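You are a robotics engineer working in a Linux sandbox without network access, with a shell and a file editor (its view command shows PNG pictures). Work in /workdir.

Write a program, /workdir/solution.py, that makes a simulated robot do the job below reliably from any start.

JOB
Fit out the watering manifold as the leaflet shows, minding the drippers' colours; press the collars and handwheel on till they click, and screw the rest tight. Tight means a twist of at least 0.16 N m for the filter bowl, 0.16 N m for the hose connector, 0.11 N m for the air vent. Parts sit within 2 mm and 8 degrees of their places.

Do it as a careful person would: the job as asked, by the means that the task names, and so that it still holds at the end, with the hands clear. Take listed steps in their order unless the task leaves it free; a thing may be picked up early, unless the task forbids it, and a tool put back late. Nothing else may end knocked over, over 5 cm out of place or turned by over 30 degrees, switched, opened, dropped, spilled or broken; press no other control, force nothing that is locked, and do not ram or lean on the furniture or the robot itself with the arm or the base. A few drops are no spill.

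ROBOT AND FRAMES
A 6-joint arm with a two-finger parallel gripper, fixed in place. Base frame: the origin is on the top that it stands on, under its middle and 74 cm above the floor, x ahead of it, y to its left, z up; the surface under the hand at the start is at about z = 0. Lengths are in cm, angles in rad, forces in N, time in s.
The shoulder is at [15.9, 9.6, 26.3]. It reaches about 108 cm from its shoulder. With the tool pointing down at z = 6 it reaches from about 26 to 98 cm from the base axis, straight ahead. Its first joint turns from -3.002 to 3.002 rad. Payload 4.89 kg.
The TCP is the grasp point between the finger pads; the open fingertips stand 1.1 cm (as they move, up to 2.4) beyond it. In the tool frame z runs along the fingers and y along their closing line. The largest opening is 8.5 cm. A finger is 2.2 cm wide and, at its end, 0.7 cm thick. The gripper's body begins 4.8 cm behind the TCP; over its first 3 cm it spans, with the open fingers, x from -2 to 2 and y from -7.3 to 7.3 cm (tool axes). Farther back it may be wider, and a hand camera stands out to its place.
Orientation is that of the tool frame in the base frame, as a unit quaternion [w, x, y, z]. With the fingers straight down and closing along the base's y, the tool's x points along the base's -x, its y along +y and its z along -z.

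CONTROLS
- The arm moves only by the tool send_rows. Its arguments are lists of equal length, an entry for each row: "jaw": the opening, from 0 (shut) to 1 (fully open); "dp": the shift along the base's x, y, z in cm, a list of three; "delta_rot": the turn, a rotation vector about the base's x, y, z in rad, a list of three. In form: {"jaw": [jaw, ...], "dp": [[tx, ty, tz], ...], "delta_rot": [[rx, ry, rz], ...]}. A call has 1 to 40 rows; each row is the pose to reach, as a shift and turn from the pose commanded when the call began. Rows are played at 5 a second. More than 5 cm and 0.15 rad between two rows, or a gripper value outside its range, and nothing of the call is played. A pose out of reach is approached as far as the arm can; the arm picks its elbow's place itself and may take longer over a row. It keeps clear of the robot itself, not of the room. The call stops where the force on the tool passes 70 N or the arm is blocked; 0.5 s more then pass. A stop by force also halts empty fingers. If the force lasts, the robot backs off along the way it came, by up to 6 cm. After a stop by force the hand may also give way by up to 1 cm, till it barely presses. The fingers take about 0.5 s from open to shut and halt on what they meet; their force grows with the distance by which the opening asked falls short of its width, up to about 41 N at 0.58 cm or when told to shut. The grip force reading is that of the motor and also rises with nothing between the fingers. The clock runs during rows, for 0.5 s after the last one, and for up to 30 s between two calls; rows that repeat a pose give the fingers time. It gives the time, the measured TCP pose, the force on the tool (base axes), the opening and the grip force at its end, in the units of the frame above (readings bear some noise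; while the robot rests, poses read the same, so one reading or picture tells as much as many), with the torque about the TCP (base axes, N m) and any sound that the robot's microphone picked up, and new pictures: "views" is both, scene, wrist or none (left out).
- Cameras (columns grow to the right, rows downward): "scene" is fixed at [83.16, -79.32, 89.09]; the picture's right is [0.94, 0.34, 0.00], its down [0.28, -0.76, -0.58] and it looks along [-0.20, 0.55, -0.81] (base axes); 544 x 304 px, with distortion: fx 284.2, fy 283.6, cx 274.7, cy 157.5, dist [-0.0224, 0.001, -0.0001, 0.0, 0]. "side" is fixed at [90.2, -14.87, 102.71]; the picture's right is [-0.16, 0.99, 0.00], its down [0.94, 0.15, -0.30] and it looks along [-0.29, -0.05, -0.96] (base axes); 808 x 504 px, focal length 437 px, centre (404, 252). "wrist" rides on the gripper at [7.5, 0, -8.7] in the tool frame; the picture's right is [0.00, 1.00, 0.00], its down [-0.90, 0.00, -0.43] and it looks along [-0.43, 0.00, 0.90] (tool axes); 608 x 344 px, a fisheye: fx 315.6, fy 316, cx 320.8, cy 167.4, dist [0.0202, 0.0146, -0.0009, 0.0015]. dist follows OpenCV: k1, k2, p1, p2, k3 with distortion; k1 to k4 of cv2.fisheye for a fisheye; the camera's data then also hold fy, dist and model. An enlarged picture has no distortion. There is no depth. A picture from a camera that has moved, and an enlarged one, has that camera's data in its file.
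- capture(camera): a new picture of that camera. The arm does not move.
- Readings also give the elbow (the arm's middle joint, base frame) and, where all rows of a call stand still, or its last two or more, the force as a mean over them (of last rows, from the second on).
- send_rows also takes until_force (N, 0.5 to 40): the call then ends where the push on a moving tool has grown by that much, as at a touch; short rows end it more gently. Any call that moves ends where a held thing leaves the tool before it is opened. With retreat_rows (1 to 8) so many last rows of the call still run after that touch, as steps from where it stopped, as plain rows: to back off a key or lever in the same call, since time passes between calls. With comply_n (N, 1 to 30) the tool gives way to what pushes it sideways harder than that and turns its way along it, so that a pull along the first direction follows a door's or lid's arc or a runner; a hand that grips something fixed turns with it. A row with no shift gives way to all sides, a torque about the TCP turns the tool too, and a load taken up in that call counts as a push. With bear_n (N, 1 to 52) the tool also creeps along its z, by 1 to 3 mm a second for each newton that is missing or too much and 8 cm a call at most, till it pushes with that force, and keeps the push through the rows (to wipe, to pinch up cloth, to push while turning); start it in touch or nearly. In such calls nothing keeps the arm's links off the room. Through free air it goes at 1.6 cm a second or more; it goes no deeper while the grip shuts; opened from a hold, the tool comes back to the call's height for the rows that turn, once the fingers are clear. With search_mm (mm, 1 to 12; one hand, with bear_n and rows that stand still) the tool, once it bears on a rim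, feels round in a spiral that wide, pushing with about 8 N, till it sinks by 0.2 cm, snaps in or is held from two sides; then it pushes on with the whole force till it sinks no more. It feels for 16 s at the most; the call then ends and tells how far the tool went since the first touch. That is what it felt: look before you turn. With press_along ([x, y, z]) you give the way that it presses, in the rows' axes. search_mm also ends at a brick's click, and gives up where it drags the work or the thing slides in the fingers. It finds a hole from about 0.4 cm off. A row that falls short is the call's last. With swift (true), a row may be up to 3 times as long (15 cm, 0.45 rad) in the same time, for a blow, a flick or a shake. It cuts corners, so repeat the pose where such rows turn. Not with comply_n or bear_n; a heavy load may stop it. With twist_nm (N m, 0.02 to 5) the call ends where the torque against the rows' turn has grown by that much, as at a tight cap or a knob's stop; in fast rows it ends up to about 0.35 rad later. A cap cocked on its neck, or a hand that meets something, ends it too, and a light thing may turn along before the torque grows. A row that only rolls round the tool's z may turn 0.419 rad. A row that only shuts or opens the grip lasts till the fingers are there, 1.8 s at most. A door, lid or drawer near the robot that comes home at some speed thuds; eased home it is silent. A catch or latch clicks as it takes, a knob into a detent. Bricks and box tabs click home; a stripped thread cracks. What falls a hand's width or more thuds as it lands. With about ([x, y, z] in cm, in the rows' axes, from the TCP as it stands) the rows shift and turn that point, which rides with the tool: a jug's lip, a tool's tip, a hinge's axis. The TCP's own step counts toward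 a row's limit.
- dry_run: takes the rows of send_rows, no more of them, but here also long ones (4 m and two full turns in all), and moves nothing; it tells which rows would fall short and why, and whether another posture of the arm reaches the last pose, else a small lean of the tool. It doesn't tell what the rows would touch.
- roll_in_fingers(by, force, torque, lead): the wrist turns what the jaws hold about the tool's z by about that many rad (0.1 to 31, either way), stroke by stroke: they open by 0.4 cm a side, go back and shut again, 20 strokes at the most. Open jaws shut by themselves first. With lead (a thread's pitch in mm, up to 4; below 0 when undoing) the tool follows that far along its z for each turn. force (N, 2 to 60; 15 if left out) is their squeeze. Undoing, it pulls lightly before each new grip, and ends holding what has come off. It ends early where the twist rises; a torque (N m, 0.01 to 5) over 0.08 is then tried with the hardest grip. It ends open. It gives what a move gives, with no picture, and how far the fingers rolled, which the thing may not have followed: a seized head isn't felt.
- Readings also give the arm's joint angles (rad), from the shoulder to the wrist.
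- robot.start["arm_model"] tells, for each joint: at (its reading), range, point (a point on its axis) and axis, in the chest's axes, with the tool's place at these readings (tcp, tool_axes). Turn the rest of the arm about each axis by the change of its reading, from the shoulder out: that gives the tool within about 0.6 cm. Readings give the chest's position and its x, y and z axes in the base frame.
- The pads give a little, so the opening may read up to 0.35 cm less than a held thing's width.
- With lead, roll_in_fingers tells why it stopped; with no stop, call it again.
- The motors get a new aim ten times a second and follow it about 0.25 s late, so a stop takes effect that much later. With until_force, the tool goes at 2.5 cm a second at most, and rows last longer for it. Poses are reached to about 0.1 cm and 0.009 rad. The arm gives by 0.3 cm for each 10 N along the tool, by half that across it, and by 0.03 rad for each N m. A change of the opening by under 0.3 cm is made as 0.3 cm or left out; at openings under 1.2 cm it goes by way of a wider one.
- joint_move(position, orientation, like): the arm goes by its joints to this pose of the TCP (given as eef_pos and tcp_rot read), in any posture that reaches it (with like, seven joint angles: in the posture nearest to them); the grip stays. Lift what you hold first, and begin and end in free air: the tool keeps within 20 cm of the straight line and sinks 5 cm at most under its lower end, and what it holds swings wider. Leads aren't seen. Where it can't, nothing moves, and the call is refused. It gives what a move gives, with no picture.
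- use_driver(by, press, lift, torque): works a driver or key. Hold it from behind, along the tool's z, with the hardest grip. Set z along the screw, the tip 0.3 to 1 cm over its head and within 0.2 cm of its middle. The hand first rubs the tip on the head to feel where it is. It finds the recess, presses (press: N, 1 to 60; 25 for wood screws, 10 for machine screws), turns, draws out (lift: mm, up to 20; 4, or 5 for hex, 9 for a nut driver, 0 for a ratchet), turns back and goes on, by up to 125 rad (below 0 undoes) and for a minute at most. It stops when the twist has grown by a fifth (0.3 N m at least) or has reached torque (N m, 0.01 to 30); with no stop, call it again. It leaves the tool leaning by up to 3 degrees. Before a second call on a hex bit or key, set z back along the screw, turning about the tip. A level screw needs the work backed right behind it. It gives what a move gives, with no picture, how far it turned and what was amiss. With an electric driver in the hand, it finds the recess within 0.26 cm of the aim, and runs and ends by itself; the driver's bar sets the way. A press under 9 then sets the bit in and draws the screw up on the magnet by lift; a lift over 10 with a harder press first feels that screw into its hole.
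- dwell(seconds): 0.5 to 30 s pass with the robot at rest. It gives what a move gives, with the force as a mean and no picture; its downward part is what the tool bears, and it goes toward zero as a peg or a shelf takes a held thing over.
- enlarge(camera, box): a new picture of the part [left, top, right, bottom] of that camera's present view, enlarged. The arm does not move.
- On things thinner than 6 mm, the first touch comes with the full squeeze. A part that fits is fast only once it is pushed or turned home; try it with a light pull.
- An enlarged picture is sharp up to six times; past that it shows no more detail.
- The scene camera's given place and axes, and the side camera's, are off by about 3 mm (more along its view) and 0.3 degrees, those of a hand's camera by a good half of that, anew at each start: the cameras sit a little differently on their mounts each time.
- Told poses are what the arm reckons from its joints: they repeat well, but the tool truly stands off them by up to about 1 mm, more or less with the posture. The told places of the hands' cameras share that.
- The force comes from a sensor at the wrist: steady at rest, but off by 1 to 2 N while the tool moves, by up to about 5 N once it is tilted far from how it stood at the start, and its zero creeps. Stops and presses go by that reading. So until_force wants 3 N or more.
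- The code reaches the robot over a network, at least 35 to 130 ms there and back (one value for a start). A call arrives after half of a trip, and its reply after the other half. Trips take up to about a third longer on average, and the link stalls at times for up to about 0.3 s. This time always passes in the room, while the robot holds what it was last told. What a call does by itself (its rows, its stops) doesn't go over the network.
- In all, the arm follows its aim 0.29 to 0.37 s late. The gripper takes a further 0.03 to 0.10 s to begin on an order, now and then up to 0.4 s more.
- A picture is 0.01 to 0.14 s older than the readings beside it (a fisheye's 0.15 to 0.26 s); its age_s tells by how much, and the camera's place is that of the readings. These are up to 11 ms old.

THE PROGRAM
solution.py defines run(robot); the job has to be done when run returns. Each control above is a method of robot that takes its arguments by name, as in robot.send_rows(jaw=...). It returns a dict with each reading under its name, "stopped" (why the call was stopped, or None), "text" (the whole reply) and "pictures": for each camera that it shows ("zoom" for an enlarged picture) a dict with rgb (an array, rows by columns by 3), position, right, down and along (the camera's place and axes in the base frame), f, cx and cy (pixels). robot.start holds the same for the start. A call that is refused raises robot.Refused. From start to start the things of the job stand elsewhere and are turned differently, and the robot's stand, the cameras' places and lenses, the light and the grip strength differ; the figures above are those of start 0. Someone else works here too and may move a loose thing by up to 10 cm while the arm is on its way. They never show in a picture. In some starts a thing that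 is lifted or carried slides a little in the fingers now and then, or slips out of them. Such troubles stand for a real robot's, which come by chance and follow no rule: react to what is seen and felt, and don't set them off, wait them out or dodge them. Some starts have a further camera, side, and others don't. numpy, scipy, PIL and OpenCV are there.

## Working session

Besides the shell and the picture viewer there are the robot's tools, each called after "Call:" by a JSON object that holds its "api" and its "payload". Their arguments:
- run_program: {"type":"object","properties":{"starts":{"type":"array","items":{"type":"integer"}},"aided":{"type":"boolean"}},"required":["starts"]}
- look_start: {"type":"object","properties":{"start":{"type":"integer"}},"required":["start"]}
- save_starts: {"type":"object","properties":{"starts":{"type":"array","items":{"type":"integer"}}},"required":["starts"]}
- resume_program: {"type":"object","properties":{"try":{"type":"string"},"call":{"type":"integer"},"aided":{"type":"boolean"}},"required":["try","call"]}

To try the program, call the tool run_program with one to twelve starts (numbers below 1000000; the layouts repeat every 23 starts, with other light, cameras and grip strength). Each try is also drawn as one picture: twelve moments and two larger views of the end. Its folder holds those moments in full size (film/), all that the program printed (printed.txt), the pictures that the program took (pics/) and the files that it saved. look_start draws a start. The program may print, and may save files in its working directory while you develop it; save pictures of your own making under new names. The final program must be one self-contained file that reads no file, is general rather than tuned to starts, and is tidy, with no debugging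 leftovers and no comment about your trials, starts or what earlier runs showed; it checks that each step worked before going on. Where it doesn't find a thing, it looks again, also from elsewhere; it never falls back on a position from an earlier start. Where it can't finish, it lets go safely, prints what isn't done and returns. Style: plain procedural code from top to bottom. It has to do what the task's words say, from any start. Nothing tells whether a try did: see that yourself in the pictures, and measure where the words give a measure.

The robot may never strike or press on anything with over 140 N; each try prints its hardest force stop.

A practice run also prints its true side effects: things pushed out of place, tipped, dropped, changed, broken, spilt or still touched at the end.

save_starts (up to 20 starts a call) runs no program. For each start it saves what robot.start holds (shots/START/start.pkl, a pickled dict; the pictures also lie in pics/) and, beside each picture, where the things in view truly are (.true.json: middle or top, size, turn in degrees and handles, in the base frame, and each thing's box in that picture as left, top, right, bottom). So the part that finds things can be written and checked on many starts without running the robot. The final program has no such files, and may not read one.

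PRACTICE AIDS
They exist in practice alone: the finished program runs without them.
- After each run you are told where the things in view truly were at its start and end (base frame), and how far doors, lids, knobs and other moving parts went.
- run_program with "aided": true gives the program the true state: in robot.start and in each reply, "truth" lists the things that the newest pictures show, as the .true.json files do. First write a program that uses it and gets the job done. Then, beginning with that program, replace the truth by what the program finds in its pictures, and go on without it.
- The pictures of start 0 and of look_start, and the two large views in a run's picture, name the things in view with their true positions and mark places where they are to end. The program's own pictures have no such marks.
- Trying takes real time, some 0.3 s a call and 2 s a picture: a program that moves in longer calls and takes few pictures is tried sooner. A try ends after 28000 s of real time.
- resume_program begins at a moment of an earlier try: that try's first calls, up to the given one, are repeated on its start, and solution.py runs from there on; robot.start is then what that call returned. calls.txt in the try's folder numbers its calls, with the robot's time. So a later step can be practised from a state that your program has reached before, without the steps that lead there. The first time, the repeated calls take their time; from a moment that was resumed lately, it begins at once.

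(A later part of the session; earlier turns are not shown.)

```bash
cd /workdir && sed -n 400,760p src/e_job.py; cat src/f_dbg.py; cat lg.sh
```

```text
    """Rotations of the hand in which a held part could rest on the table: standing, lying, upside down,
    or else as it was found."""
    tilt = in_hand_tilt(held.pose)
    tilts = [tilt - np.sign(tilt) * quarter * np.pi / 2 for quarter in range(held.shape == 'dripper', 3)]
    return [hand_rotations(0, t) for t in tilts if abs(t) < most_tilt(held.shape) and held.square] + [held.attitude]


def awkwardness(job, axes, place):
    """For a ring of ways in which a part could lie at a place: how hard it would be to stand it up from there."""
    rotations = hand_rotations(np.arctan2(axes[:, 1], axes[:, 0]), -0.96)
    stops = place + UP - np.array([[2.5 + STAND_OFF], [2.5]]) * rotations[:, None, :, 2]
    blocked = np.ones(len(axes))
    blocked[[k for k, _ in ranked(job, rotations, stops, 0 * blocked, hand_balls(5), obstacles(job), 0.05)]] = 0
    return 3 * (blocked + np.roll(blocked, 1) + np.roll(blocked, -1)) * (abs(axes[0, 2]) < 0.7)


def set_down(job):
    """Put the held part on a free place, as nearly upright as can be, so that it can be taken better."""
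    held, balls = job.held, hand_balls(job.held.release)
    for attitude, place in [(a, place) for a in resting_attitudes(held) for place in free_spots(job, held.shape)[:12]]:
        rotations = turns(UP, np.linspace(-np.pi, np.pi, 24, endpoint=False)) @ attitude
        lowest = min(lowest_point(held.shape, compose((attitude, np.zeros(3)), held.pose)),
                     (balls[:, :3] @ attitude[2] - balls[:, 3]).min() - 0.1)
        points = (place - rotations @ middle_of(held.shape, held.pose)) * [1, 1, 0] - lowest * UP
        costs = awkwardness(job, rotations @ held.pose[0][:, 2], place)
        stops = np.stack([points + 3 * UP, points - STAND_OFF * rotations[:, :, 2], points], 1)
        index = go_best(job, rotations, stops, costs, balls, obstacles(job), 0)
        if index is not None:
            break
    else:
        raise Setback(f'there is no free place for the {held.kind}')
    settle(job, (rotations[index], points[index] + 3 * UP), 0.1)
    shift(job, -4 * UP, 0.2, until_force=4)
    check_hold(job)
    pose = held_pose(job)
    log('  set down', pose[1], 'lean', round(lean_of(pose), 2), 'tilt', round(np.pi - lean_of(job.hand), 2), 'low', round(lowest_point(held.shape, pose), 2), costs[index])  #dbg
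    let_go(job)
    part = Record(kind=held.kind, shape=held.shape, pose=standing(pose[1]), merit=1.0)
    if lean_of(pose) >= 0.1 or not held.square or held.shape == 'dripper':
        job.lost = pose[1] * [1, 1, 0]
        part = examine(job, held.kind, middle_of(held.shape, pose), pose)
    if part is not None:
        job.lost = None
        remember(job, part)


def seat_ways(job, shape, at, in_hand):
    """Ways to hold a part upright well above its seat, close above it, and on it."""
    home, _, _, over = SEATS[shape]
    feet = to_world(job.manifold, [at + (z,) for z in (max(over + 1.3, 10), over + 1.3, home)])
    return upright_ways(in_hand, feet, yaw_of(job.manifold))


def postures_for(job, shape, at):
    """The postures of the wrist in which a part can be fitted."""
    rotations, stops = seat_ways(job, shape, at, upright_grip(shape))
    balls, blocks = hand_balls(GRIPS[shape][2] + 0.9), obstacles(job)
    return {np.sign(joints[4]) for _, joints in ranked(job, rotations, stops, np.zeros(24), balls, blocks, 0)}


def is_seated(job, part, at, slack=0.0):
    """Whether a part that has been seen stands at its home on the manifold, or at most slack above it."""
    off = to_local(job.manifold, part.pose[1]) - (at + (SEATS[part.shape][0],))
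    return np.linalg.norm(off[:2]) < 0.4 and -0.22 < off[2] < 0.22 + slack and lean_of(part.pose) < 0.14 + 0.2 * slack


def fetch(job, kind, at):
    """Get a part of this kind into the hand so that it can be fitted, unless one lies on the seat and
    only wants pressing home."""
    for _ in range(10):
        if job.held is not None:
            if can_be_fitted(job.held):
                return
            set_down(job)
        if job.lost is not None or not any(part.kind == kind for part in job.loose):
            survey(job, kind)
        parts = [part for part in job.loose if part.kind == kind]
        if not parts:
            raise Setback(f'no {kind} is to be seen')
        part = min(parts, key=lambda p: abs(np.linalg.norm(p.pose[1]) - 50) - 100 * (lean_of(p.pose) + p.pose[1][2]))
        if part.shape not in TIGHT and is_seated(job, part, at, 0.3) and job.presses < 2:
            return forget(job, middle_of(part.shape, part.pose), 0.1)
        wrists = postures_for(job, part.shape, at)
        pose = approach(job, part, wrists, 0.05) or approach(job, part, wrists, -0.15)
        if pose is None and drag(job, part):
            continue
        pose = pose or approach(job, part, wrists, -0.45)
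        if pose is None:
            forget(job, middle_of(part.shape, part.pose), 12)
            job.lost = part.pose[1] * [1, 1, 0]
            raise Setback(f'there is no free way to the {kind}')
        off = find_again(job, part)
        if off is not None:
            part.pose = part.pose[0], part.pose[1] + off
            grip(job, part, (pose[0], pose[1] + off))
    raise Setback(f'the {kind} cannot be taken upright')


# ---------------------------------------------------------------------------------------------
# Fitting a part

def manifold_behind_hand(job):
    """The manifold's model, with what is in the hand hiding some of it."""
    model = manifold_model(job.fitted, with_board=True)
    if job.held is not None:
        model.screens = [(job.held.shape, relative(job.manifold, held_pose(job)))]
    return model


def check_manifold(job, view, at):
    """Measure the manifold anew, and search for it if it is no longer there."""
    before = to_world(job.manifold, at + (0,))
    pose, quality = fit([view], job.manifold, manifold_behind_hand(job), (.3, .3, 0, 0, 0, .01), pivot=at + (0,))
    if quality < 0.3:
        log('  manifold quality', quality)  #dbg
        found = [(pose, quality + 0.05), fit_manifold(view, job.manifold, job.fitted),
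                 spot_manifold(view, job.manifold[1], 14, job.fitted)]
        pose, quality = max(found, key=lambda f: f[1])
    if quality < 0.2:
        view = look_at(job, job.manifold[1], 42)
        pose, quality = spot_manifold(view, job.manifold[1], 24, job.fitted)
        job.manifold = pose if quality > 0.25 else job.manifold
        raise Setback('the manifold is not where it was')
    job.manifold = pose
    if np.linalg.norm(to_world(pose, at + (0,)) - before) > 0.8:
        raise Setback('the manifold has moved')
    return quality  #dbg


def measure_held(job, close):
    """Measure how the part lies in the fingers, in case it has slid."""
    shape = job.held.shape
    if shape == 'filter seal':
        close.focal, close.gap = close.focal * [job.gap / GRIPS[shape][2], 1], GRIPS[shape][2]
    middle, model, start = GRIPS[shape][0] * UP, make_model([(shape, standing((0, 0)))]), held_pose(job)
    start = job.hand[0] @ turn([0, in_hand_tilt(job.held.pose), 0]) @ np.diag([-1.0, 1, -1]), start[1]
    kept = slide(close, start, model, (.25, .12, 0, 0, 0, 0))
    kept, quality = fit([close], kept, model, (.3, .1, .03, 0, .005, 0), (5, 3, 2, 2), middle)
    fits = [(kept, quality + 0.1)]
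    if quality < 0.62:
        eye = to_local(kept, close.pose[1]) - middle
        for depth in (0, -0.4, -0.8, -1.3, 0.4):
            pose = nudged(kept, np.r_[eye * depth / eye[2] * [1, 0, 1], 0, 0, 0])
            pose = slide(close, pose, model, (.9, 0, 0, 0, .3, 0), middle)
            fits.append(fit([close], pose, model, (.3, .05, .4, 0, .15, 0), (7, 5, 3, 2, 2), middle))
    pose, quality = max(fits, key=lambda f: f[1])
    log('  held', job.held.pose[1], [(to_local(job.hand, p[1]).round(2).tolist(), round(float(in_hand_tilt(relative(job.hand, p))), 2), round(q, 2)) for p, q in (fits[0], max(fits[1:] or fits, key=lambda f: f[1]))], 'SLID' * (pose is not kept))  #dbg
    job.held.pose = relative(job.hand, pose)


def line_up(job, at):
    """Carry the held part to its seat and hold it upright just above that. Gives the seat's place."""
    shape = job.held.shape
    job.held.tries += 1
    rotations, stops = seat_ways(job, shape, at, job.held.pose)
    index = go_best(job, rotations, stops, np.zeros(24), hand_balls(GRIPS[shape][2] + 0.9), obstacles(job), 0)
    if index is None:
        raise Setback(f'there is no free way to the seat of the {job.held.kind}')
    if stops[index, 0, 2] > stops[index, 1, 2] + 1:
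        check_manifold(job, look(job), at)
        shift(job, stops[index, 1] - job.hand[1], 0.8, until_force=8)
        check_hold(job)
    view = look(job)
    quality = check_manifold(job, view, at)
    close = look_closely(job, view, to_world(held_pose(job), 0.3 * height_of(shape) * UP), 2.5 + radius_of(shape))
    fine, fineness = fit([close], job.manifold, manifold_behind_hand(job), (.1, .1, 0, 0, 0, 0), (5, 3, 2))
    log('  seat', to_world(job.manifold, at + (0,)), round(quality, 2), fine[1] - job.manifold[1], round(fineness, 2))  #dbg
    seat = to_world(job.manifold, at + (0,)) + 0.5 * (fine[1] - job.manifold[1]) * (fineness > 0.2)
    measure_held(job, close)
    if not can_be_fitted(Record(**{**vars(job.held), 'tries': 0})):
        raise Setback(f'the {job.held.kind} has slid in the fingers')
    rotation = upright_ways(job.held.pose, [seat], yaw_of(job.manifold))[0][index]
    settle(job, (rotation, seat + (SEATS[shape][3] + 0.4) * UP - rotation @ job.held.pose[1]), 0.04)
    check_hold(job)
    return seat


def tell(job, tag, reply):  #dbg
    extra = {k: v for k, v in reply.items() if k in ('fingers rolled', 'strokes')}  #dbg
    log('   ', tag, reply['time_s'], held_pose(job)[1] if job.held else job.hand[1], 'F', job.force, 'gap', job.gap, 'STOP' * bool(reply['stopped']), extra or '')  #dbg


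def push(job, force, way=0.0):
    """Push down with this force, after a free way of at most that length, and ease off again."""
    more = max(force - max(job.force[2], 0), 4)
    reply = shift(job, -(max(way, 0) + 0.055 * more + 0.2) * UP, 0.15 if force < 12 else 0.1, until_force=more)
    tell(job, f'push {force}', reply)  #dbg
    if job.force[2] > 6:
        shift(job, 0.025 * job.force[2] * UP)
    check_hold(job)


def lower(job, seat):
    """Lower the held part until it rests on its seat, and feel for the way in if it stops on a rim."""
    home, rest, rim, over = SEATS[job.held.shape]
    if over > rim + 1:
        reply = shift(job, seat + (rim + 0.4) * UP - held_pose(job)[1], 0.3, until_force=9)
        tell(job, 'down', reply)  #dbg
        if not reply['stopped']:
            settle(job, (job.hand[0], job.hand[1] + seat + (rim + 0.35) * UP - held_pose(job)[1]), 0.06)
    push(job, 10, foot_height(job) - rest)
    if foot_height(job) > rest + 0.22:
        reply = send(job, np.zeros((10, 3)), bear_n=12, search_mm=4, press_along=[0, 0, -1])
        tell(job, 'search', reply)  #dbg
        check_hold(job)
    if foot_height(job) > rest + 0.22:
        shift(job, (over + 1 - foot_height(job)) * UP, 0.5)
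        check_hold(job)
        raise Setback(f'the {job.held.kind} does not go onto its seat')
    log('    off', ((held_pose(job)[1] - seat) @ job.hand[0])[:2])  #dbg


def screw(job):
    """Turn the part between the fingers until it is tight. One that binds early, or never, is undone."""
    rolled, bound = 0.0, False
    while rolled < 34 and not bound:
        reply = note(job, job.robot.roll_in_fingers(by=24 if rolled == 0 else 6, force=20, lead=2,
                                                    torque=1.7 * TIGHT[job.held.shape]))
        tell(job, 'roll', reply)  #dbg
        rolled += max(reply['fingers rolled'], 1)
        bound = 'twist' in (reply['stopped'] or '')
    if bound and rolled > 12:
        return True
    reply = note(job, job.robot.roll_in_fingers(by=-min(rolled, 20) - 3, force=30, lead=-2))
    tell(job, 'undo', reply)  #dbg
    return False


def press(job):
    """Press the held part home; a collar or the handwheel until it clicks."""
    shape = job.held.shape
    for force in PRESSING[shape][0]:
        if not (shape in SNAPPING and 'snap' in job.heard):
            push(job, force)
    return shape not in SNAPPING or 'snap' in job.heard


def press_with_fingertips(job, shape, at):
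    """Press on the top of a part that lies on its seat, if need be harder than it can be pushed in the grip."""
    forces, opening = PRESSING[shape]
    job.presses += 1
    top = SEATS[shape][1] + height_of(shape) + tip_length(opening)
    rotations = hand_rotations(np.linspace(-np.pi, np.pi, 24, endpoint=False) + yaw_of(job.manifold), 0)
    stops = np.tile(to_world(job.manifold, [at + (top + 3.5,), at + (top + 0.1,)]), (24, 1, 1))
    index = go_best(job, rotations, stops, np.zeros(24), hand_balls(opening), obstacles(job), 0)
    if index is None:
        raise Setback(f'there is no free way to the {shape}')
    set_opening(job, opening)
    settle(job, (rotations[index], stops[index, 0]))
    push(job, 10, 3.5)
    push(job, forces[-1] + 4)
    if shape in SNAPPING and 'snap' not in job.heard:
        reply = send(job, np.zeros((8, 3)), bear_n=52)
        tell(job, 'bear', reply)  #dbg
    shift(job, 5 * UP, 0.8)
    set_opening(job, GRIPS[shape][2] + 0.9)
    return shape not in SNAPPING or 'snap' in job.heard


def inspect(job, kind, at):
    """Look at a part that has been let go on its seat, in doubt from three sides. Gives it as seen, or None."""
    shape, view = KINDS[kind][0], look(job)
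    job.manifold = fit([view], job.manifold, manifold_behind_hand(job), (.3, .3, 0, 0, 0, .01), pivot=at + (0,))[0]
    home = compose(job.manifold, standing(at, SEATS[shape][0]))
    middle = middle_of(shape, home)
    close = look_closely(job, view, middle, 2.5 + radius_of(shape))
    part = shifted(close, kind, home, (0.06, 0.06, 1), solids_near(job, middle))
    log('  inspect', part.pose[1] - home[1], round(part.merit, 2))  #dbg
    if part.merit > 0.45 and is_seated(job, part, at):
        return part
    check_manifold(job, look_at(job, middle, 25), at)
    return examine(job, kind, middle)


def fit_part(job, kind, at):
    """Fetch a part, make it fast on its seat, and check that it is."""
    shape, fast = KINDS[kind][0], False
    fetch(job, kind, at)
    job.heard = ''
    if job.held is not None:
        lower(job, line_up(job, at))
        fast = screw(job) if shape in TIGHT else press(job)
        let_go(job)
    if not fast and shape not in TIGHT:
        fast = press_with_fingertips(job, shape, at)
    part = inspect(job, kind, at)
    if part is None:
        job.lost = to_world(job.manifold, at + (0,))
        raise Setback(f'the {kind} is not on its seat')
    if not (fast and is_seated(job, part, at)):
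        remember(job, part)
        raise Setback(f'the {kind} has not gone home')
    job.wanted[kind], job.presses = job.wanted[kind] - 1, 0
    job.fitted.append((shape, standing(at, SEATS[shape][0])))


def mend(job):
    """Something was heard to pop loose: press on what had clicked home near there, till it clicks again."""
    near = [(np.linalg.norm((to_world(job.manifold, pose[1]) - job.popped[-1])[:2]), shape, tuple(pose[1][:2]))
            for shape, pose in job.fitted if shape in SNAPPING]
    job.heard = ''
    any(press_with_fingertips(job, shape, at) for distance, shape, at in sorted(near) if distance < 9)
    job.popped.pop()
    job.presses = 0


# ---------------------------------------------------------------------------------------------
# The job

def get_ready(job):
    find_manifold(job)
    calibrate_camera(job)
    survey(job)


def withdraw(job):
    """Put down whatever is still in the hand, and take the hand well clear of the work."""
    if job.held is not None:
        set_down(job)
    if job.manifold is not None:
        look_at(job, job.manifold[1], 42)


def persist(job, tries, step, *arguments):
    """Carry out a step, anew after each setback. Tells whether it has worked in the end."""
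    for _ in range(tries):
        checkpoint(job, (step.__name__,) + arguments[:1])  #dbg
        try:
            step(job, *arguments)
            return True
        except (Setback, job.robot.Refused) as setback:
            print(f'Setback: {setback}.')
            log('SETBACK', setback, job.robot.calls)  #dbg
    return False


def new_job(robot):
    """All that is known about the robot, the table and the progress of the work."""
    job = Record(robot=robot, hand=(LEVEL, np.zeros(3)), opening=FULL_OPENING, mount=np.zeros(6), manifold=None, leaflet=None, rack=[], loose=[],
                 fitted=[], lost=None, spots=[], failed=[], popped=[], held=None, heard='', presses=0,
                 wanted={kind: KINDS[kind][1] for kind in KINDS})
    note(job, robot.start)
    return job


def run(robot):
    robot = Counted(robot)  #dbg
    job = new_job(robot)
    going = restore(job) or persist(job, 3, get_ready)
    while going and len(job.fitted) < len(STEPS):
        going = persist(job, 8, fit_part, *STEPS[len(job.fitted)])
        while going and job.popped:
            going = persist(job, 3, mend)
    persist(job, 3, withdraw)
    left = [kind for kind, _ in STEPS[len(job.fitted):]]
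    print(f"Not fitted: {', '.join(left)}." if left else 'The manifold is fitted out.')
    print('calls', robot.calls, 'time', robot.clock)  #dbg
import base64, pickle  #dbg
STATE = None  #dbg
class Counted:  #dbg
    def __init__(self, robot): self.__dict__.update(inner=robot, calls=0, start=robot.start, Refused=robot.Refused, clock=robot.start.get('time_s', 0))  #dbg
    def __getattr__(self, name):  #dbg
        def call(**k):  #dbg
            self.calls += 1  #dbg
            r = getattr(self.inner, name)(**k)  #dbg
            self.clock = r.get('time_s') or self.clock  #dbg
            return r  #dbg
        return call  #dbg
def checkpoint(job, tag):  #dbg
    log('==', len(job.fitted), tag, 'call', job.robot.calls, 't', job.robot.clock)  #dbg
    pickle.dump({**{k: v for k, v in vars(job).items() if k != 'robot'}, 'calls': job.robot.calls}, open(f'state_{job.robot.calls}.pkl', 'wb'))  #dbg
def restore(job):  #dbg
    if STATE is None: return False  #dbg
    state = pickle.loads(base64.b64decode(STATE))  #dbg
    job.robot.calls = state.pop('calls')  #dbg
    vars(job).update(state); note(job, job.robot.start)  #dbg
    return True  #dbg
#!/bin/bash
# lg.sh RUN 'regex of step numbers': compact log
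grep -v "^    \(push\|off\|down\|roll\)\|^  seat\|heard snap\|stopped the held\|heard thud" runs/$1*/log.txt | awk -v re="^== ($2) " '/^== /{p=($0 ~ re)} p' | python3 -c "
import sys,re
run=[]
for l in sys.stdin:
    l=re.sub(r'(\d+\.\d\d)\d+',r'\1',re.sub(r' +',' ',l.rstrip())).replace('[ ','[').replace(' ]',']')
    if l.startswith(' suspect'): run.append(l.split()[-1]); continue
    if run: print(' suspects',' '.join(run)); run=[]
    if l.startswith(' held') and 'SLID' not in l: continue
    print(l[:190])
"
```

Call:
{"api": "run_program", "payload": {"starts": [1012,1013,1014,1015,1016,1017,1018,1019,1020,1021,1022,1023]}}

```text
start 1012: the program ran to its end; ended at 1256 s after 702 calls; force stops 0; side effects: none; picture: runs/040_start1012/film.png
truly, at the start (base frame, cm): watering manifold middle [69.9, -33.2, 3.4], turned -37.0 degrees; blue dripper middle [50.6, 2.3, 2.7], turned -56.0 degrees; yellow dripper middle [48.3, 5.8, 2.7], turned -56.0 degrees; red dripper middle [46.0, 9.3, 2.7], turned -56.0 degrees; red dripper middle [49.6, 11.7, 2.7], turned -56.0 degrees; blue dripper middle [54.3, 4.7, 2.7], turned -56.0 degrees; yellow dripper middle [51.9, 8.2, 2.7], turned -56.0 degrees; filter seal middle [65.3, -47.3, 0.4], turned -32.0 degrees; filter screen middle [83.8, -29.0, 2.5], turned -28.0 degrees; locking collar middle [33.4, -5.3, 0.8], turned -51.0 degrees; locking collar middle [36.3, -14.4, 0.8], turned -66.0 degrees; locking collar middle [51.4, -22.9, 0.8], turned -52.0 degrees; locking collar middle [39.4, -8.8, 0.8], turned -36.0 degrees; locking collar middle [44.0, -23.5, 0.8], turned -66.0 degrees; locking collar middle [43.7, -16.4, 0.8], turned -43.0 degrees; filter bowl middle [101.1, -32.1, 3.9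], turned -60.0 degrees
truly, at the end (base frame, cm): watering manifold middle [69.9, -33.1, 3.4], turned -37.0 degrees; blue dripper middle [59.4, -29.6, 5.7], turned -78.0 degrees; yellow dripper middle [62.8, -32.1, 5.7], turned -95.0 degrees; red dripper middle [69.6, -37.2, 5.7], turned -91.0 degrees; red dripper middle [66.2, -34.6, 5.7], turned -93.0 degrees; blue dripper middle [72.9, -39.7, 5.7], turned -93.0 degrees; yellow dripper middle [76.3, -42.1, 5.7], turned -93.0 degrees; filter seal middle [74.7, -31.5, 5.2], turned -28.0 degrees; filter screen middle [74.6, -31.5, 7.9], turned -35.0 degrees; locking collar middle [76.3, -42.1, 4.6], turned -166.0 degrees; locking collar middle [72.9, -39.6, 4.6], turned -58.0 degrees; locking collar middle [62.8, -32.1, 4.6], turned -104.0 degrees; locking collar middle [69.5, -37.1, 4.6], turned -43.0 degrees; locking collar middle [59.4, -29.6, 4.6], turned -58.0 degrees; locking collar middle [66.2, -34.6, 4.6], turned 39.0 degrees; filter bowl middle [74.6, -31.4, 7.5], turned -28.0 degrees
Setback: the collar has left the fingers.
Setback: the fingers have not closed on the collar.
Setback: the filter seal has left the fingers.
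The manifold is fitted out.
calls 702 time 1255.7

start 1013: the program ran to its end; ended at 1147 s after 645 calls; force stops 0; side effects: none; picture: runs/040_start1013/film.png
truly, at the start (base frame, cm): watering manifold middle [31.9, 1.1, 3.4], turned -63.0 degrees; blue dripper middle [17.1, 36.4, 2.7], turned -54.0 degrees; yellow dripper middle [14.6, 39.8, 2.7], turned -54.0 degrees; red dripper middle [12.1, 43.2, 2.7], turned -54.0 degrees; red dripper middle [15.7, 45.8, 2.7], turned -54.0 degrees; blue dripper middle [20.6, 39.0, 2.7], turned -54.0 degrees; yellow dripper middle [18.2, 42.4, 2.7], turned -54.0 degrees; filter seal middle [46.6, -12.8, 0.4], turned -30.0 degrees; filter screen middle [55.0, -11.9, 2.5], turned -19.0 degrees; locking collar middle [-0.6, 21.5, 0.8], turned -63.0 degrees; locking collar middle [4.5, 28.4, 0.8], turned -56.0 degrees; locking collar middle [22.6, 22.2, 0.8], turned -22.0 degrees; locking collar middle [4.4, 38.4, 0.8], turned -63.0 degrees; locking collar middle [13.4, 20.1, 0.8], turned -17.0 degrees; locking collar middle [11.7, 32.3, 0.8], turned -58.0 degrees; filter bowl middle [65.4, 3.3, 3.9], turned -35.0 degrees
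truly, at the end (base frame, cm): watering manifold middle [32.8, 1.1, 3.4], turned -67.0 degrees; blue dripper middle [32.2, -6.0, 5.7], turned 163.0 degrees; yellow dripper middle [33.8, -9.9, 5.7], turned -165.0 degrees; red dripper middle [30.5, -2.3, 5.7], turned -164.0 degrees; red dripper middle [28.9, 1.7, 5.7], turned -149.0 degrees; blue dripper middle [25.5, 9.4, 5.7], turned -104.0 degrees; yellow dripper middle [27.2, 5.5, 5.7], turned -133.0 degrees; filter seal middle [37.7, 0.1, 5.2], turned -21.0 degrees; filter screen middle [37.7, 0.1, 7.9], turned -11.0 degrees; locking collar middle [33.8, -9.9, 4.6], turned 166.0 degrees; locking collar middle [30.5, -2.2, 4.6], turned -153.0 degrees; locking collar middle [28.8, 1.7, 4.6], turned -90.0 degrees; locking collar middle [25.5, 9.4, 4.6], turned -110.0 degrees; locking collar middle [32.1, -6.1, 4.6], turned -99.0 degrees; locking collar middle [27.2, 5.5, 4.6], turned -139.0 degrees; filter bowl middle [37.7, 0.2, 7.5], turned -54.0 degrees
Setback: the blue dripper has left the fingers.
Setback: the hose connector has slid in the fingers.
Setback: the manifold has moved.
The manifold is fitted out.
calls 645 time 1147.0

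start 1014: the program ran to its end; ended at 1138 s after 646 calls; force stops 0; side effects: none; picture: runs/040_start1014/film.png
truly, at the start (base frame, cm): watering manifold middle [69.4, -33.3, 3.4], turned -53.0 degrees; blue dripper middle [68.1, -1.6, 2.7], turned -55.0 degrees; yellow dripper middle [65.7, 1.9, 2.7], turned -55.0 degrees; red dripper middle [63.3, 5.3, 2.7], turned -55.0 degrees; red dripper middle [66.9, 7.8, 2.7], turned -55.0 degrees; blue dripper middle [71.7, 1.0, 2.7], turned -55.0 degrees; yellow dripper middle [69.3, 4.4, 2.7], turned -55.0 degrees; filter seal middle [80.6, -48.3, 0.4], turned -38.0 degrees; filter screen middle [85.0, -26.9, 2.5], turned -45.0 degrees; locking collar middle [32.8, -12.2, 0.8], turned -53.0 degrees; locking collar middle [54.9, -9.2, 0.8], turned -65.0 degrees; locking collar middle [53.2, -16.4, 0.8], turned -44.0 degrees; locking collar middle [39.3, -9.5, 0.8], turned -76.0 degrees; locking collar middle [46.1, -1.6, 0.8], turned -50.0 degrees; locking collar middle [48.0, -7.8, 0.8], turned -81.0 degrees; filter bowl middle [95.7, -41.6, 3.9], turned -56.0 degrees
truly, at the end (base frame, cm): watering manifold middle [69.4, -33.3, 3.4], turned -53.0 degrees; blue dripper middle [60.4, -26.9, 5.7], turned -79.0 degrees; yellow dripper middle [62.9, -30.3, 5.7], turned -79.0 degrees; red dripper middle [65.4, -33.7, 5.7], turned -94.0 degrees; red dripper middle [68.0, -37.0, 5.7], turned -93.0 degrees; blue dripper middle [70.5, -40.4, 5.7], turned -93.0 degrees; yellow dripper middle [73.1, -43.7, 5.7], turned -92.0 degrees; filter seal middle [74.6, -33.1, 5.2], turned -30.0 degrees; filter screen middle [74.5, -33.0, 7.9], turned -54.0 degrees; locking collar middle [73.0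, -43.8, 4.6], turned 133.0 degrees; locking collar middle [68.0, -37.0, 4.6], turned -74.0 degrees; locking collar middle [65.5, -33.7, 4.6], turned -52.0 degrees; locking collar middle [70.5, -40.4, 4.6], turned -84.0 degrees; locking collar middle [63.0, -30.3, 4.6], turned -58.0 degrees; locking collar middle [60.4, -26.9, 4.6], turned -90.0 degrees; filter bowl middle [74.5, -33.0, 7.5], turned 17.0 degrees
Setback: the filter seal has not gone home.
The manifold is fitted out.
calls 646 time 1137.4

start 1015: the program ran to its end; ended at 1131 s after 643 calls; force stops 0; side effects: none; picture: runs/040_start1015/film.png
truly, at the start (base frame, cm): watering manifold middle [69.1, -26.9, 3.4], turned -26.0 degrees; blue dripper middle [48.6, 1.1, 2.7], turned -68.0 degrees; yellow dripper middle [47.0, 5.0, 2.7], turned -68.0 degrees; red dripper middle [45.5, 8.9, 2.7], turned -68.0 degrees; red dripper middle [49.6, 10.6, 2.7], turned -68.0 degrees; blue dripper middle [52.7, 2.8, 2.7], turned -68.0 degrees; yellow dripper middle [51.1, 6.7, 2.7], turned -68.0 degrees; filter seal middle [79.5, -46.4, 0.4], turned -32.0 degrees; filter screen middle [87.8, -35.5, 2.5], turned -35.0 degrees; locking collar middle [31.7, -9.1, 0.8], turned -12.0 degrees; locking collar middle [40.9, -25.3, 0.8], turned -31.0 degrees; locking collar middle [50.3, -17.5, 0.8], turned -29.0 degrees; locking collar middle [38.3, -1.9, 0.8], turned -46.0 degrees; locking collar middle [45.0, -3.5, 0.8], turned -43.0 degrees; locking collar middle [53.6, -7.3, 0.8], turned -66.0 degrees; filter bowl middle [98.9, -33.1, 3.9], turned -50.0 degrees
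truly, at the end (base frame, cm): watering manifold middle [69.1, -26.8, 3.4], turned -25.0 degrees; blue dripper middle [58.1, -25.4, 5.7], turned -93.0 degrees; yellow dripper middle [77.1, -34.4, 5.7], turned -93.0 degrees; red dripper middle [69.5, -30.8, 5.7], turned -94.0 degrees; red dripper middle [65.8, -29.0, 5.7], turned -109.0 degrees; blue dripper middle [73.3, -32.6, 5.7], turned -94.0 degrees; yellow dripper middle [61.9, -27.2, 5.7], turned -94.0 degrees; filter seal middle [73.5, -24.2, 5.2], turned -25.0 degrees; filter screen middle [73.5, -24.2, 7.9], turned -30.0 degrees; locking collar middle [77.1, -34.4, 4.6], turned -174.0 degrees; locking collar middle [58.2, -25.4, 4.6], turned -14.0 degrees; locking collar middle [62.0, -27.2, 4.6], turned -38.0 degrees; locking collar middle [73.3, -32.6, 4.6], turned -57.0 degrees; locking collar middle [69.5, -30.8, 4.6], turned -68.0 degrees; locking collar middle [65.8, -29.0, 4.6], turned -67.0 degrees; filter bowl middle [73.4, -24.2, 7.5], turned -14.0 degrees
The manifold is fitted out.
calls 643 time 1130.4

start 1016: the program ran to its end; ended at 1123 s after 618 calls; force stops 0; side effects: none; picture: runs/040_start1016/film.png
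truly, at the start (base frame, cm): watering manifold middle [70.7, -32.4, 3.4], turned -39.0 degrees; blue dripper middle [51.9, -0.4, 2.7], turned -32.0 degrees; yellow dripper middle [48.3, 1.8, 2.7], turned -32.0 degrees; red dripper middle [44.8, 4.1, 2.7], turned -32.0 degrees; red dripper middle [47.1, 7.8, 2.7], turned -32.0 degrees; blue dripper middle [54.2, 3.3, 2.7], turned -32.0 degrees; yellow dripper middle [50.7, 5.6, 2.7], turned -32.0 degrees; filter seal middle [80.5, -51.0, 0.4], turned -64.0 degrees; filter screen middle [93.3, -34.7, 2.5], turned -41.0 degrees; locking collar middle [36.4, -14.5, 0.8], turned -53.0 degrees; locking collar middle [42.2, -21.7, 0.8], turned -38.0 degrees; locking collar middle [47.2, -25.9, 0.8], turned -66.0 degrees; locking collar middle [39.4, -6.1, 0.8], turned -80.0 degrees; locking collar middle [51.1, -12.1, 0.8], turned -56.0 degrees; locking collar middle [46.0, -15.4, 0.8], turned -11.0 degrees; filter bowl middle [98.0, -40.9, 3.9], turned -80.0 degrees
truly, at the end (base frame, cm): watering manifold middle [70.7, -32.3, 3.4], turned -38.0 degrees; blue dripper middle [60.3, -28.4, 5.7], turned -56.0 degrees; yellow dripper middle [76.9, -41.4, 5.7], turned -55.0 degrees; red dripper middle [70.3, -36.2, 5.7], turned -55.0 degrees; red dripper middle [66.9, -33.6, 5.7], turned -71.0 degrees; blue dripper middle [73.5, -38.8, 5.7], turned -55.0 degrees; yellow dripper middle [63.6, -31.0, 5.7], turned -55.0 degrees; filter seal middle [75.6, -30.7, 5.2], turned -57.0 degrees; filter screen middle [75.6, -30.7, 7.9], turned -44.0 degrees; locking collar middle [76.9, -41.4, 4.6], turned -49.0 degrees; locking collar middle [67.0, -33.6, 4.6], turned -30.0 degrees; locking collar middle [70.3, -36.2, 4.6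], turned -59.0 degrees; locking collar middle [73.6, -38.8, 4.6], turned -94.0 degrees; locking collar middle [63.6, -31.0, 4.6], turned -63.0 degrees; locking collar middle [60.3, -28.5, 4.6], turned -4.0 degrees; filter bowl middle [75.5, -30.7, 7.5], turned -80.0 degrees
The manifold is fitted out.
calls 618 time 1123.3

start 1017: the program ran to its end; ended at 1233 s after 690 calls; force stops 0; side effects: none; picture: runs/040_start1017/film.png
truly, at the start (base frame, cm): watering manifold middle [70.0, 25.3, 3.4], turned 9.0 degrees; blue dripper middle [38.2, 39.0, 2.7], turned -8.0 degrees; yellow dripper middle [34.1, 39.6, 2.7], turned -8.0 degrees; red dripper middle [29.9, 40.2, 2.7], turned -8.0 degrees; red dripper middle [30.5, 44.6, 2.7], turned -8.0 degrees; blue dripper middle [38.8, 43.4, 2.7], turned -8.0 degrees; yellow dripper middle [34.7, 44.0, 2.7], turned -8.0 degrees; filter seal middle [94.2, 28.6, 0.4], turned 4.0 degrees; filter screen middle [92.8, 40.1, 2.5], turned 12.0 degrees; locking collar middle [39.4, 10.6, 0.8], turned 36.0 degrees; locking collar middle [33.1, 13.7, 0.8], turned 5.0 degrees; locking collar middle [41.6, 22.0, 0.8], turned -15.0 degrees; locking collar middle [24.8, 21.0, 0.8], turned 23.0 degrees; locking collar middle [30.6, 31.9, 0.8], turned 0.0 degrees; locking collar middle [41.0, 32.3, 0.8], turned 7.0 degrees; filter bowl middle [98.9, 46.0, 3.9], turned 5.0 degrees
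truly, at the end (base frame, cm): watering manifold middle [70.0, 25.3, 3.4], turned 9.0 degrees; blue dripper middle [60.2, 20.3, 5.7], turned -30.0 degrees; yellow dripper middle [64.3, 21.0, 5.7], turned -43.0 degrees; red dripper middle [68.4, 21.6, 5.7], turned -44.0 degrees; red dripper middle [72.6, 22.3, 5.7], turned -43.0 degrees; blue dripper middle [76.7, 23.0, 5.7], turned -44.0 degrees; yellow dripper middle [80.9, 23.6, 5.7], turned -44.0 degrees; filter seal middle [72.1, 30.0, 5.2], turned 9.0 degrees; filter screen middle [72.1, 29.9, 7.9], turned 10.0 degrees; locking collar middle [72.6, 22.3, 4.6], turned 48.0 degrees; locking collar middle [76.7, 23.0, 4.6], turned 15.0 degrees; locking collar middle [64.3, 21.0, 4.6], turned -11.0 degrees; locking collar middle [80.9, 23.7, 4.6], turned -165.0 degrees; locking collar middle [68.4, 21.7, 4.6], turned -21.0 degrees; locking collar middle [60.1, 20.3, 4.6], turned 16.0 degrees; filter bowl middle [72.1, 29.9, 7.5], turned 81.0 degrees
The manifold is fitted out.
calls 690 time 1232.5

start 1018: the program ran to its end; ended at 1191 s after 654 calls; force stops 0; side effects: none; picture: runs/040_start1018/film.png
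truly, at the start (base frame, cm): watering manifold middle [68.4, -30.5, 3.4], turned -17.0 degrees; blue dripper middle [54.4, -0.9, 2.7], turned -44.0 degrees; yellow dripper middle [51.3, 2.0, 2.7], turned -44.0 degrees; red dripper middle [48.3, 4.9, 2.7], turned -44.0 degrees; red dripper middle [51.3, 8.1, 2.7], turned -44.0 degrees; blue dripper middle [57.4, 2.3, 2.7], turned -44.0 degrees; yellow dripper middle [54.3, 5.2, 2.7], turned -44.0 degrees; filter seal middle [80.7, -52.5, 0.4], turned -68.0 degrees; filter screen middle [90.6, -47.3, 2.5], turned -66.0 degrees; locking collar middle [35.9, -2.3, 0.8], turned -37.0 degrees; locking collar middle [54.6, -8.8, 0.8], turned -16.0 degrees; locking collar middle [38.4, -24.3, 0.8], turned -23.0 degrees; locking collar middle [37.8, -10.3, 0.8], turned -44.0 degrees; locking collar middle [43.8, -5.6, 0.8], turned -60.0 degrees; locking collar middle [45.0, -18.0, 0.8], turned -13.0 degrees; filter bowl middle [104.1, -32.2, 3.9], turned -15.0 degrees
truly, at the end (base frame, cm): watering manifold middle [68.3, -30.5, 3.4], turned -16.0 degrees; blue dripper middle [57.4, -30.8, 5.7], turned -75.0 degrees; yellow dripper middle [61.4, -32.0, 5.7], turned -75.0 degrees; red dripper middle [65.4, -33.2, 5.7], turned -75.0 degrees; red dripper middle [69.4, -34.4, 5.7], turned -75.0 degrees; blue dripper middle [73.4, -35.5, 5.7], turned -75.0 degrees; yellow dripper middle [77.5, -36.7, 5.7], turned -75.0 degrees; filter seal middle [72.3, -27.3, 5.2], turned -67.0 degrees; filter screen middle [72.2, -27.3, 7.9], turned -63.0 degrees; locking collar middle [77.5, -36.7, 4.6], turned -39.0 degrees; locking collar middle [65.4, -33.1, 4.6], turned -35.0 degrees; locking collar middle [61.3, -32.0, 4.6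], turned 6.0 degrees; locking collar middle [73.4, -35.5, 4.6], turned -45.0 degrees; locking collar middle [69.4, -34.3, 4.6], turned -81.0 degrees; locking collar middle [57.3, -30.8, 4.6], turned 2.0 degrees; filter bowl middle [72.2, -27.2, 7.5], turned -56.0 degrees
The manifold is fitted out.
calls 654 time 1191.3

start 1019: the program ran to its end; ended at 1181 s after 652 calls; force stops 0; side effects: none; picture: runs/040_start1019/film.png
truly, at the start (base frame, cm): watering manifold middle [67.5, -33.6, 3.4], turned -51.0 degrees; blue dripper middle [49.6, -1.3, 2.7], turned -55.0 degrees; yellow dripper middle [47.2, 2.2, 2.7], turned -55.0 degrees; red dripper middle [44.7, 5.6, 2.7], turned -55.0 degrees; red dripper middle [48.3, 8.1, 2.7], turned -55.0 degrees; blue dripper middle [53.2, 1.3, 2.7], turned -55.0 degrees; yellow dripper middle [50.8, 4.7, 2.7], turned -55.0 degrees; filter seal middle [85.2, -46.7, 0.4], turned -43.0 degrees; filter screen middle [94.9, -38.9, 2.5], turned -39.0 degrees; locking collar middle [38.1, -14.2, 0.8], turned -61.0 degrees; locking collar middle [36.9, -21.7, 0.8], turned -74.0 degrees; locking collar middle [60.3, -10.3, 0.8], turned -57.0 degrees; locking collar middle [37.8, -5.7, 0.8], turned -84.0 degrees; locking collar middle [49.0, -18.0, 0.8], turned -41.0 degrees; locking collar middle [47.2, -7.4, 0.8], turned -40.0 degrees; filter bowl middle [100.7, -31.2, 3.9], turned -66.0 degrees
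truly, at the end (base frame, cm): watering manifold middle [67.5, -33.5, 3.4], turned -50.0 degrees; blue dripper middle [58.1, -27.6, 5.7], turned -75.0 degrees; yellow dripper middle [71.7, -43.7, 5.7], turned -75.0 degrees; red dripper middle [66.2, -37.2, 5.7], turned -90.0 degrees; red dripper middle [63.6, -34.0, 5.7], turned -90.0 degrees; blue dripper middle [69.0, -40.5, 5.7], turned -89.0 degrees; yellow dripper middle [60.9, -30.8, 5.7], turned -90.0 degrees; filter seal middle [72.6, -33.0, 5.2], turned -35.0 degrees; filter screen middle [72.6, -32.9, 7.9], turned -44.0 degrees; locking collar middle [66.2, -37.3, 4.6], turned -50.0 degrees; locking collar middle [63.5, -34.1, 4.6], turned -64.0 degrees; locking collar middle [68.9, -40.5, 4.6], turned -79.0 degrees; locking collar middle [71.6, -43.7, 4.6], turned -88.0 degrees; locking collar middle [58.2, -27.6, 4.6], turned -37.0 degrees; locking collar middle [60.8, -30.8, 4.6], turned -45.0 degrees; filter bowl middle [72.5, -32.9, 7.5], turned -45.0 degrees
The manifold is fitted out.
calls 652 time 1180.9

start 1020: the program ran to its end; ended at 993 s after 561 calls; force stops 0; side effects: none; picture: runs/040_start1020/film.png
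truly, at the start (base frame, cm): watering manifold middle [34.0, 8.6, 3.4], turned -62.0 degrees; blue dripper middle [15.2, 35.1, 2.7], turned -34.0 degrees; yellow dripper middle [11.8, 37.4, 2.7], turned -34.0 degrees; red dripper middle [8.3, 39.7, 2.7], turned -34.0 degrees; red dripper middle [10.7, 43.4, 2.7], turned -34.0 degrees; blue dripper middle [17.7, 38.7, 2.7], turned -34.0 degrees; yellow dripper middle [14.2, 41.1, 2.7], turned -34.0 degrees; filter seal middle [45.8, -11.1, 0.4], turned -21.0 degrees; filter screen middle [59.0, 4.2, 2.5], turned -36.0 degrees; locking collar middle [-4.8, 25.5, 0.8], turned -74.0 degrees; locking collar middle [3.7, 21.0, 0.8], turned -35.0 degrees; locking collar middle [13.0, 15.5, 0.8], turned -6.0 degrees; locking collar middle [3.4, 35.0, 0.8], turned -31.0 degrees; locking collar middle [18.4, 22.2, 0.8], turned -53.0 degrees; locking collar middle [27.1, 31.5, 0.8], turned -45.0 degrees; filter bowl middle [62.9, 9.4, 3.9], turned -57.0 degrees
truly, at the end (base frame, cm): watering manifold middle [34.2, 8.7, 3.4], turned -61.0 degrees; blue dripper middle [34.3, 1.5, 5.7], turned -112.0 degrees; yellow dripper middle [36.3, -2.1, 5.7], turned -125.0 degrees; red dripper middle [32.2, 5.2, 5.7], turned -125.0 degrees; red dripper middle [30.2, 8.9, 5.7], turned -110.0 degrees; blue dripper middle [26.1, 16.2, 5.7], turned -80.0 degrees; yellow dripper middle [28.2, 12.6, 5.7], turned -95.0 degrees; filter seal middle [39.1, 8.3, 5.2], turned 11.0 degrees; filter screen middle [39.2, 8.3, 7.9], turned -41.0 degrees; locking collar middle [32.2, 5.2, 4.6], turned -164.0 degrees; locking collar middle [34.2, 1.5, 4.6], turned -111.0 degrees; locking collar middle [36.3, -2.1, 4.6], turned 15.0 degrees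; locking collar middle [28.1, 12.6, 4.6], turned -110.0 degrees; locking collar middle [30.2, 8.9, 4.6], turned -90.0 degrees; locking collar middle [26.1, 16.3, 4.6], turned -77.0 degrees; filter bowl middle [39.2, 8.3, 7.5], turned -141.0 degrees
The manifold is fitted out.
calls 561 time 992.7

start 1021: the program ran to its end; ended at 1072 s after 629 calls; force stops 0; side effects: none; picture: runs/040_start1021/film.png
truly, at the start (base frame, cm): watering manifold middle [69.2, -27.3, 3.4], turned -27.0 degrees; blue dripper middle [49.3, -0.3, 2.7], turned -65.0 degrees; yellow dripper middle [47.6, 3.5, 2.7], turned -65.0 degrees; red dripper middle [45.8, 7.3, 2.7], turned -65.0 degrees; red dripper middle [49.8, 9.1, 2.7], turned -65.0 degrees; blue dripper middle [53.3, 1.5, 2.7], turned -65.0 degrees; yellow dripper middle [51.6, 5.3, 2.7], turned -65.0 degrees; filter seal middle [75.9, -49.0, 0.4], turned -67.0 degrees; filter screen middle [84.0, -38.5, 2.5], turned -71.0 degrees; locking collar middle [32.4, -16.9, 0.8], turned -20.0 degrees; locking collar middle [38.2, -14.0, 0.8], turned -74.0 degrees; locking collar middle [46.1, -23.8, 0.8], turned -75.0 degrees; locking collar middle [37.8, -5.5, 0.8], turned -42.0 degrees; locking collar middle [59.0, -8.0, 0.8], turned -58.0 degrees; locking collar middle [46.2, -9.7, 0.8], turned -51.0 degrees; filter bowl middle [101.6, -34.7, 3.9], turned -64.0 degrees
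truly, at the end (base frame, cm): watering manifold middle [69.1, -27.3, 3.4], turned -27.0 degrees; blue dripper middle [58.2, -25.6, 5.7], turned -93.0 degrees; yellow dripper middle [76.9, -35.2, 5.7], turned -92.0 degrees; red dripper middle [69.5, -31.3, 5.7], turned -93.0 degrees; red dripper middle [65.7, -29.4, 5.7], turned -93.0 degrees; blue dripper middle [73.2, -33.2, 5.7], turned -92.0 degrees; yellow dripper middle [62.0, -27.5, 5.7], turned -93.0 degrees; filter seal middle [73.5, -24.9, 5.2], turned -54.0 degrees; filter screen middle [73.5, -24.9, 7.9], turned -68.0 degrees; locking collar middle [76.9, -35.1, 4.6], turned 1.0 degrees; locking collar middle [65.7, -29.4, 4.6], turned -70.0 degrees; locking collar middle [58.2, -25.5, 4.6], turned -71.0 degrees; locking collar middle [73.2, -33.2, 4.6], turned -35.0 degrees; locking collar middle [69.5, -31.3, 4.6], turned -70.0 degrees; locking collar middle [62.0, -27.4, 4.6], turned -69.0 degrees; filter bowl middle [73.6, -24.8, 7.5], turned 4.0 degrees
The manifold is fitted out.
calls 629 time 1072.3

start 1022: the program ran to its end; ended at 1117 s after 621 calls; force stops 0; side effects: none; picture: runs/040_start1022/film.png
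truly, at the start (base frame, cm): watering manifold middle [33.8, 6.6, 3.4], turned -55.0 degrees; blue dripper middle [18.2, 34.0, 2.7], turned -73.0 degrees; yellow dripper middle [16.9, 38.0, 2.7], turned -73.0 degrees; red dripper middle [15.7, 42.0, 2.7], turned -73.0 degrees; red dripper middle [19.9, 43.3, 2.7], turned -73.0 degrees; blue dripper middle [22.4, 35.3, 2.7], turned -73.0 degrees; yellow dripper middle [21.1, 39.3, 2.7], turned -73.0 degrees; filter seal middle [38.2, -18.3, 0.4], turned -18.0 degrees; filter screen middle [55.1, -2.0, 2.5], turned -49.0 degrees; locking collar middle [-1.7, 28.2, 0.8], turned -29.0 degrees; locking collar middle [0.9, 22.0, 0.8], turned -76.0 degrees; locking collar middle [19.5, 20.0, 0.8], turned -48.0 degrees; locking collar middle [11.7, 47.2, 0.8], turned -63.0 degrees; locking collar middle [11.1, 21.2, 0.8], turned -24.0 degrees; locking collar middle [24.7, 26.1, 0.8], turned -58.0 degrees; filter bowl middle [67.8, -3.9, 3.9], turned -68.0 degrees
truly, at the end (base frame, cm): watering manifold middle [33.8, 6.6, 3.4], turned -55.0 degrees; blue dripper middle [34.7, -0.5, 5.7], turned -143.0 degrees; yellow dripper middle [37.0, -4.0, 5.7], turned -162.0 degrees; red dripper middle [32.2, 3.0, 5.7], turned -159.0 degrees; red dripper middle [29.8, 6.4, 5.7], turned 61.0 degrees; blue dripper middle [25.0, 13.3, 5.7], turned -125.0 degrees; yellow dripper middle [27.4, 9.9, 5.7], turned 52.0 degrees; filter seal middle [38.8, 6.8, 5.2], turned 17.0 degrees; filter screen middle [38.9, 6.7, 7.9], turned -44.0 degrees; locking collar middle [29.8, 6.4, 4.6], turned -114.0 degrees; locking collar middle [37.0, -3.9, 4.6], turned -170.0 degrees; locking collar middle [32.2, 3.0, 4.6], turned -73.0 degrees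; locking collar middle [25.1, 13.3, 4.6], turned -61.0 degrees; locking collar middle [34.6, -0.5, 4.6], turned -96.0 degrees; locking collar middle [27.5, 9.9, 4.6], turned -69.0 degrees; filter bowl middle [38.9, 6.7, 7.5], turned -57.0 degrees
Setback: the red dripper has left the fingers.
Setback: the fingers have not closed on the collar.
The manifold is fitted out.
calls 621 time 1117.3

start 1023: the program ran to its end; ended at 1005 s after 568 calls; force stops 0; side effects: none; picture: runs/040_start1023/film.png
truly, at the start (base frame, cm): watering manifold middle [39.0, 8.8, 3.4], turned -41.0 degrees; blue dripper middle [19.7, 32.3, 2.7], turned -43.0 degrees; yellow dripper middle [16.7, 35.2, 2.7], turned -43.0 degrees; red dripper middle [13.6, 38.1, 2.7], turned -43.0 degrees; red dripper middle [16.6, 41.3, 2.7], turned -43.0 degrees; blue dripper middle [22.7, 35.6, 2.7], turned -43.0 degrees; yellow dripper middle [19.7, 38.4, 2.7], turned -43.0 degrees; filter seal middle [32.2, -15.3, 0.4], turned -59.0 degrees; filter screen middle [58.0, 8.7, 2.5], turned -9.0 degrees; locking collar middle [0.7, 17.7, 0.8], turned -19.0 degrees; locking collar middle [4.5, 26.5, 0.8], turned -69.0 degrees; locking collar middle [19.1, 16.7, 0.8], turned -34.0 degrees; locking collar middle [5.0, 39.1, 0.8], turned -23.0 degrees; locking collar middle [7.2, 32.6, 0.8], turned -55.0 degrees; locking collar middle [27.8, 23.2, 0.8], turned -79.0 degrees; filter bowl middle [66.8, 2.6, 3.9], turned -37.0 degrees
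truly, at the end (base frame, cm): watering manifold middle [39.0, 8.8, 3.4], turned -41.0 degrees; blue dripper middle [41.5, 2.1, 5.7], turned -114.0 degrees; yellow dripper middle [44.7, -0.6, 5.7], turned -114.0 degrees; red dripper middle [38.4, 4.9, 5.7], turned -115.0 degrees; red dripper middle [35.2, 7.7, 5.7], turned -116.0 degrees; blue dripper middle [28.9, 13.2, 5.7], turned -85.0 degrees; yellow dripper middle [32.0, 10.4, 5.7], turned -99.0 degrees; filter seal middle [43.9, 10.1, 5.2], turned -9.0 degrees; filter screen middle [43.8, 10.1, 7.9], turned -5.0 degrees; locking collar middle [44.7, -0.7, 4.6], turned -140.0 degrees; locking collar middle [38.4, 4.9, 4.6], turned -155.0 degrees; locking collar middle [41.5, 2.1, 4.6], turned -76.0 degrees; locking collar middle [28.9, 13.1, 4.6], turned -95.0 degrees; locking collar middle [35.2, 7.6, 4.6], turned -126.0 degrees; locking collar middle [32.1, 10.4, 4.6], turned -112.0 degrees; filter bowl middle [43.9, 10.1, 7.5], turned -27.0 degrees
The manifold is fitted out.
calls 568 time 1004.4
```

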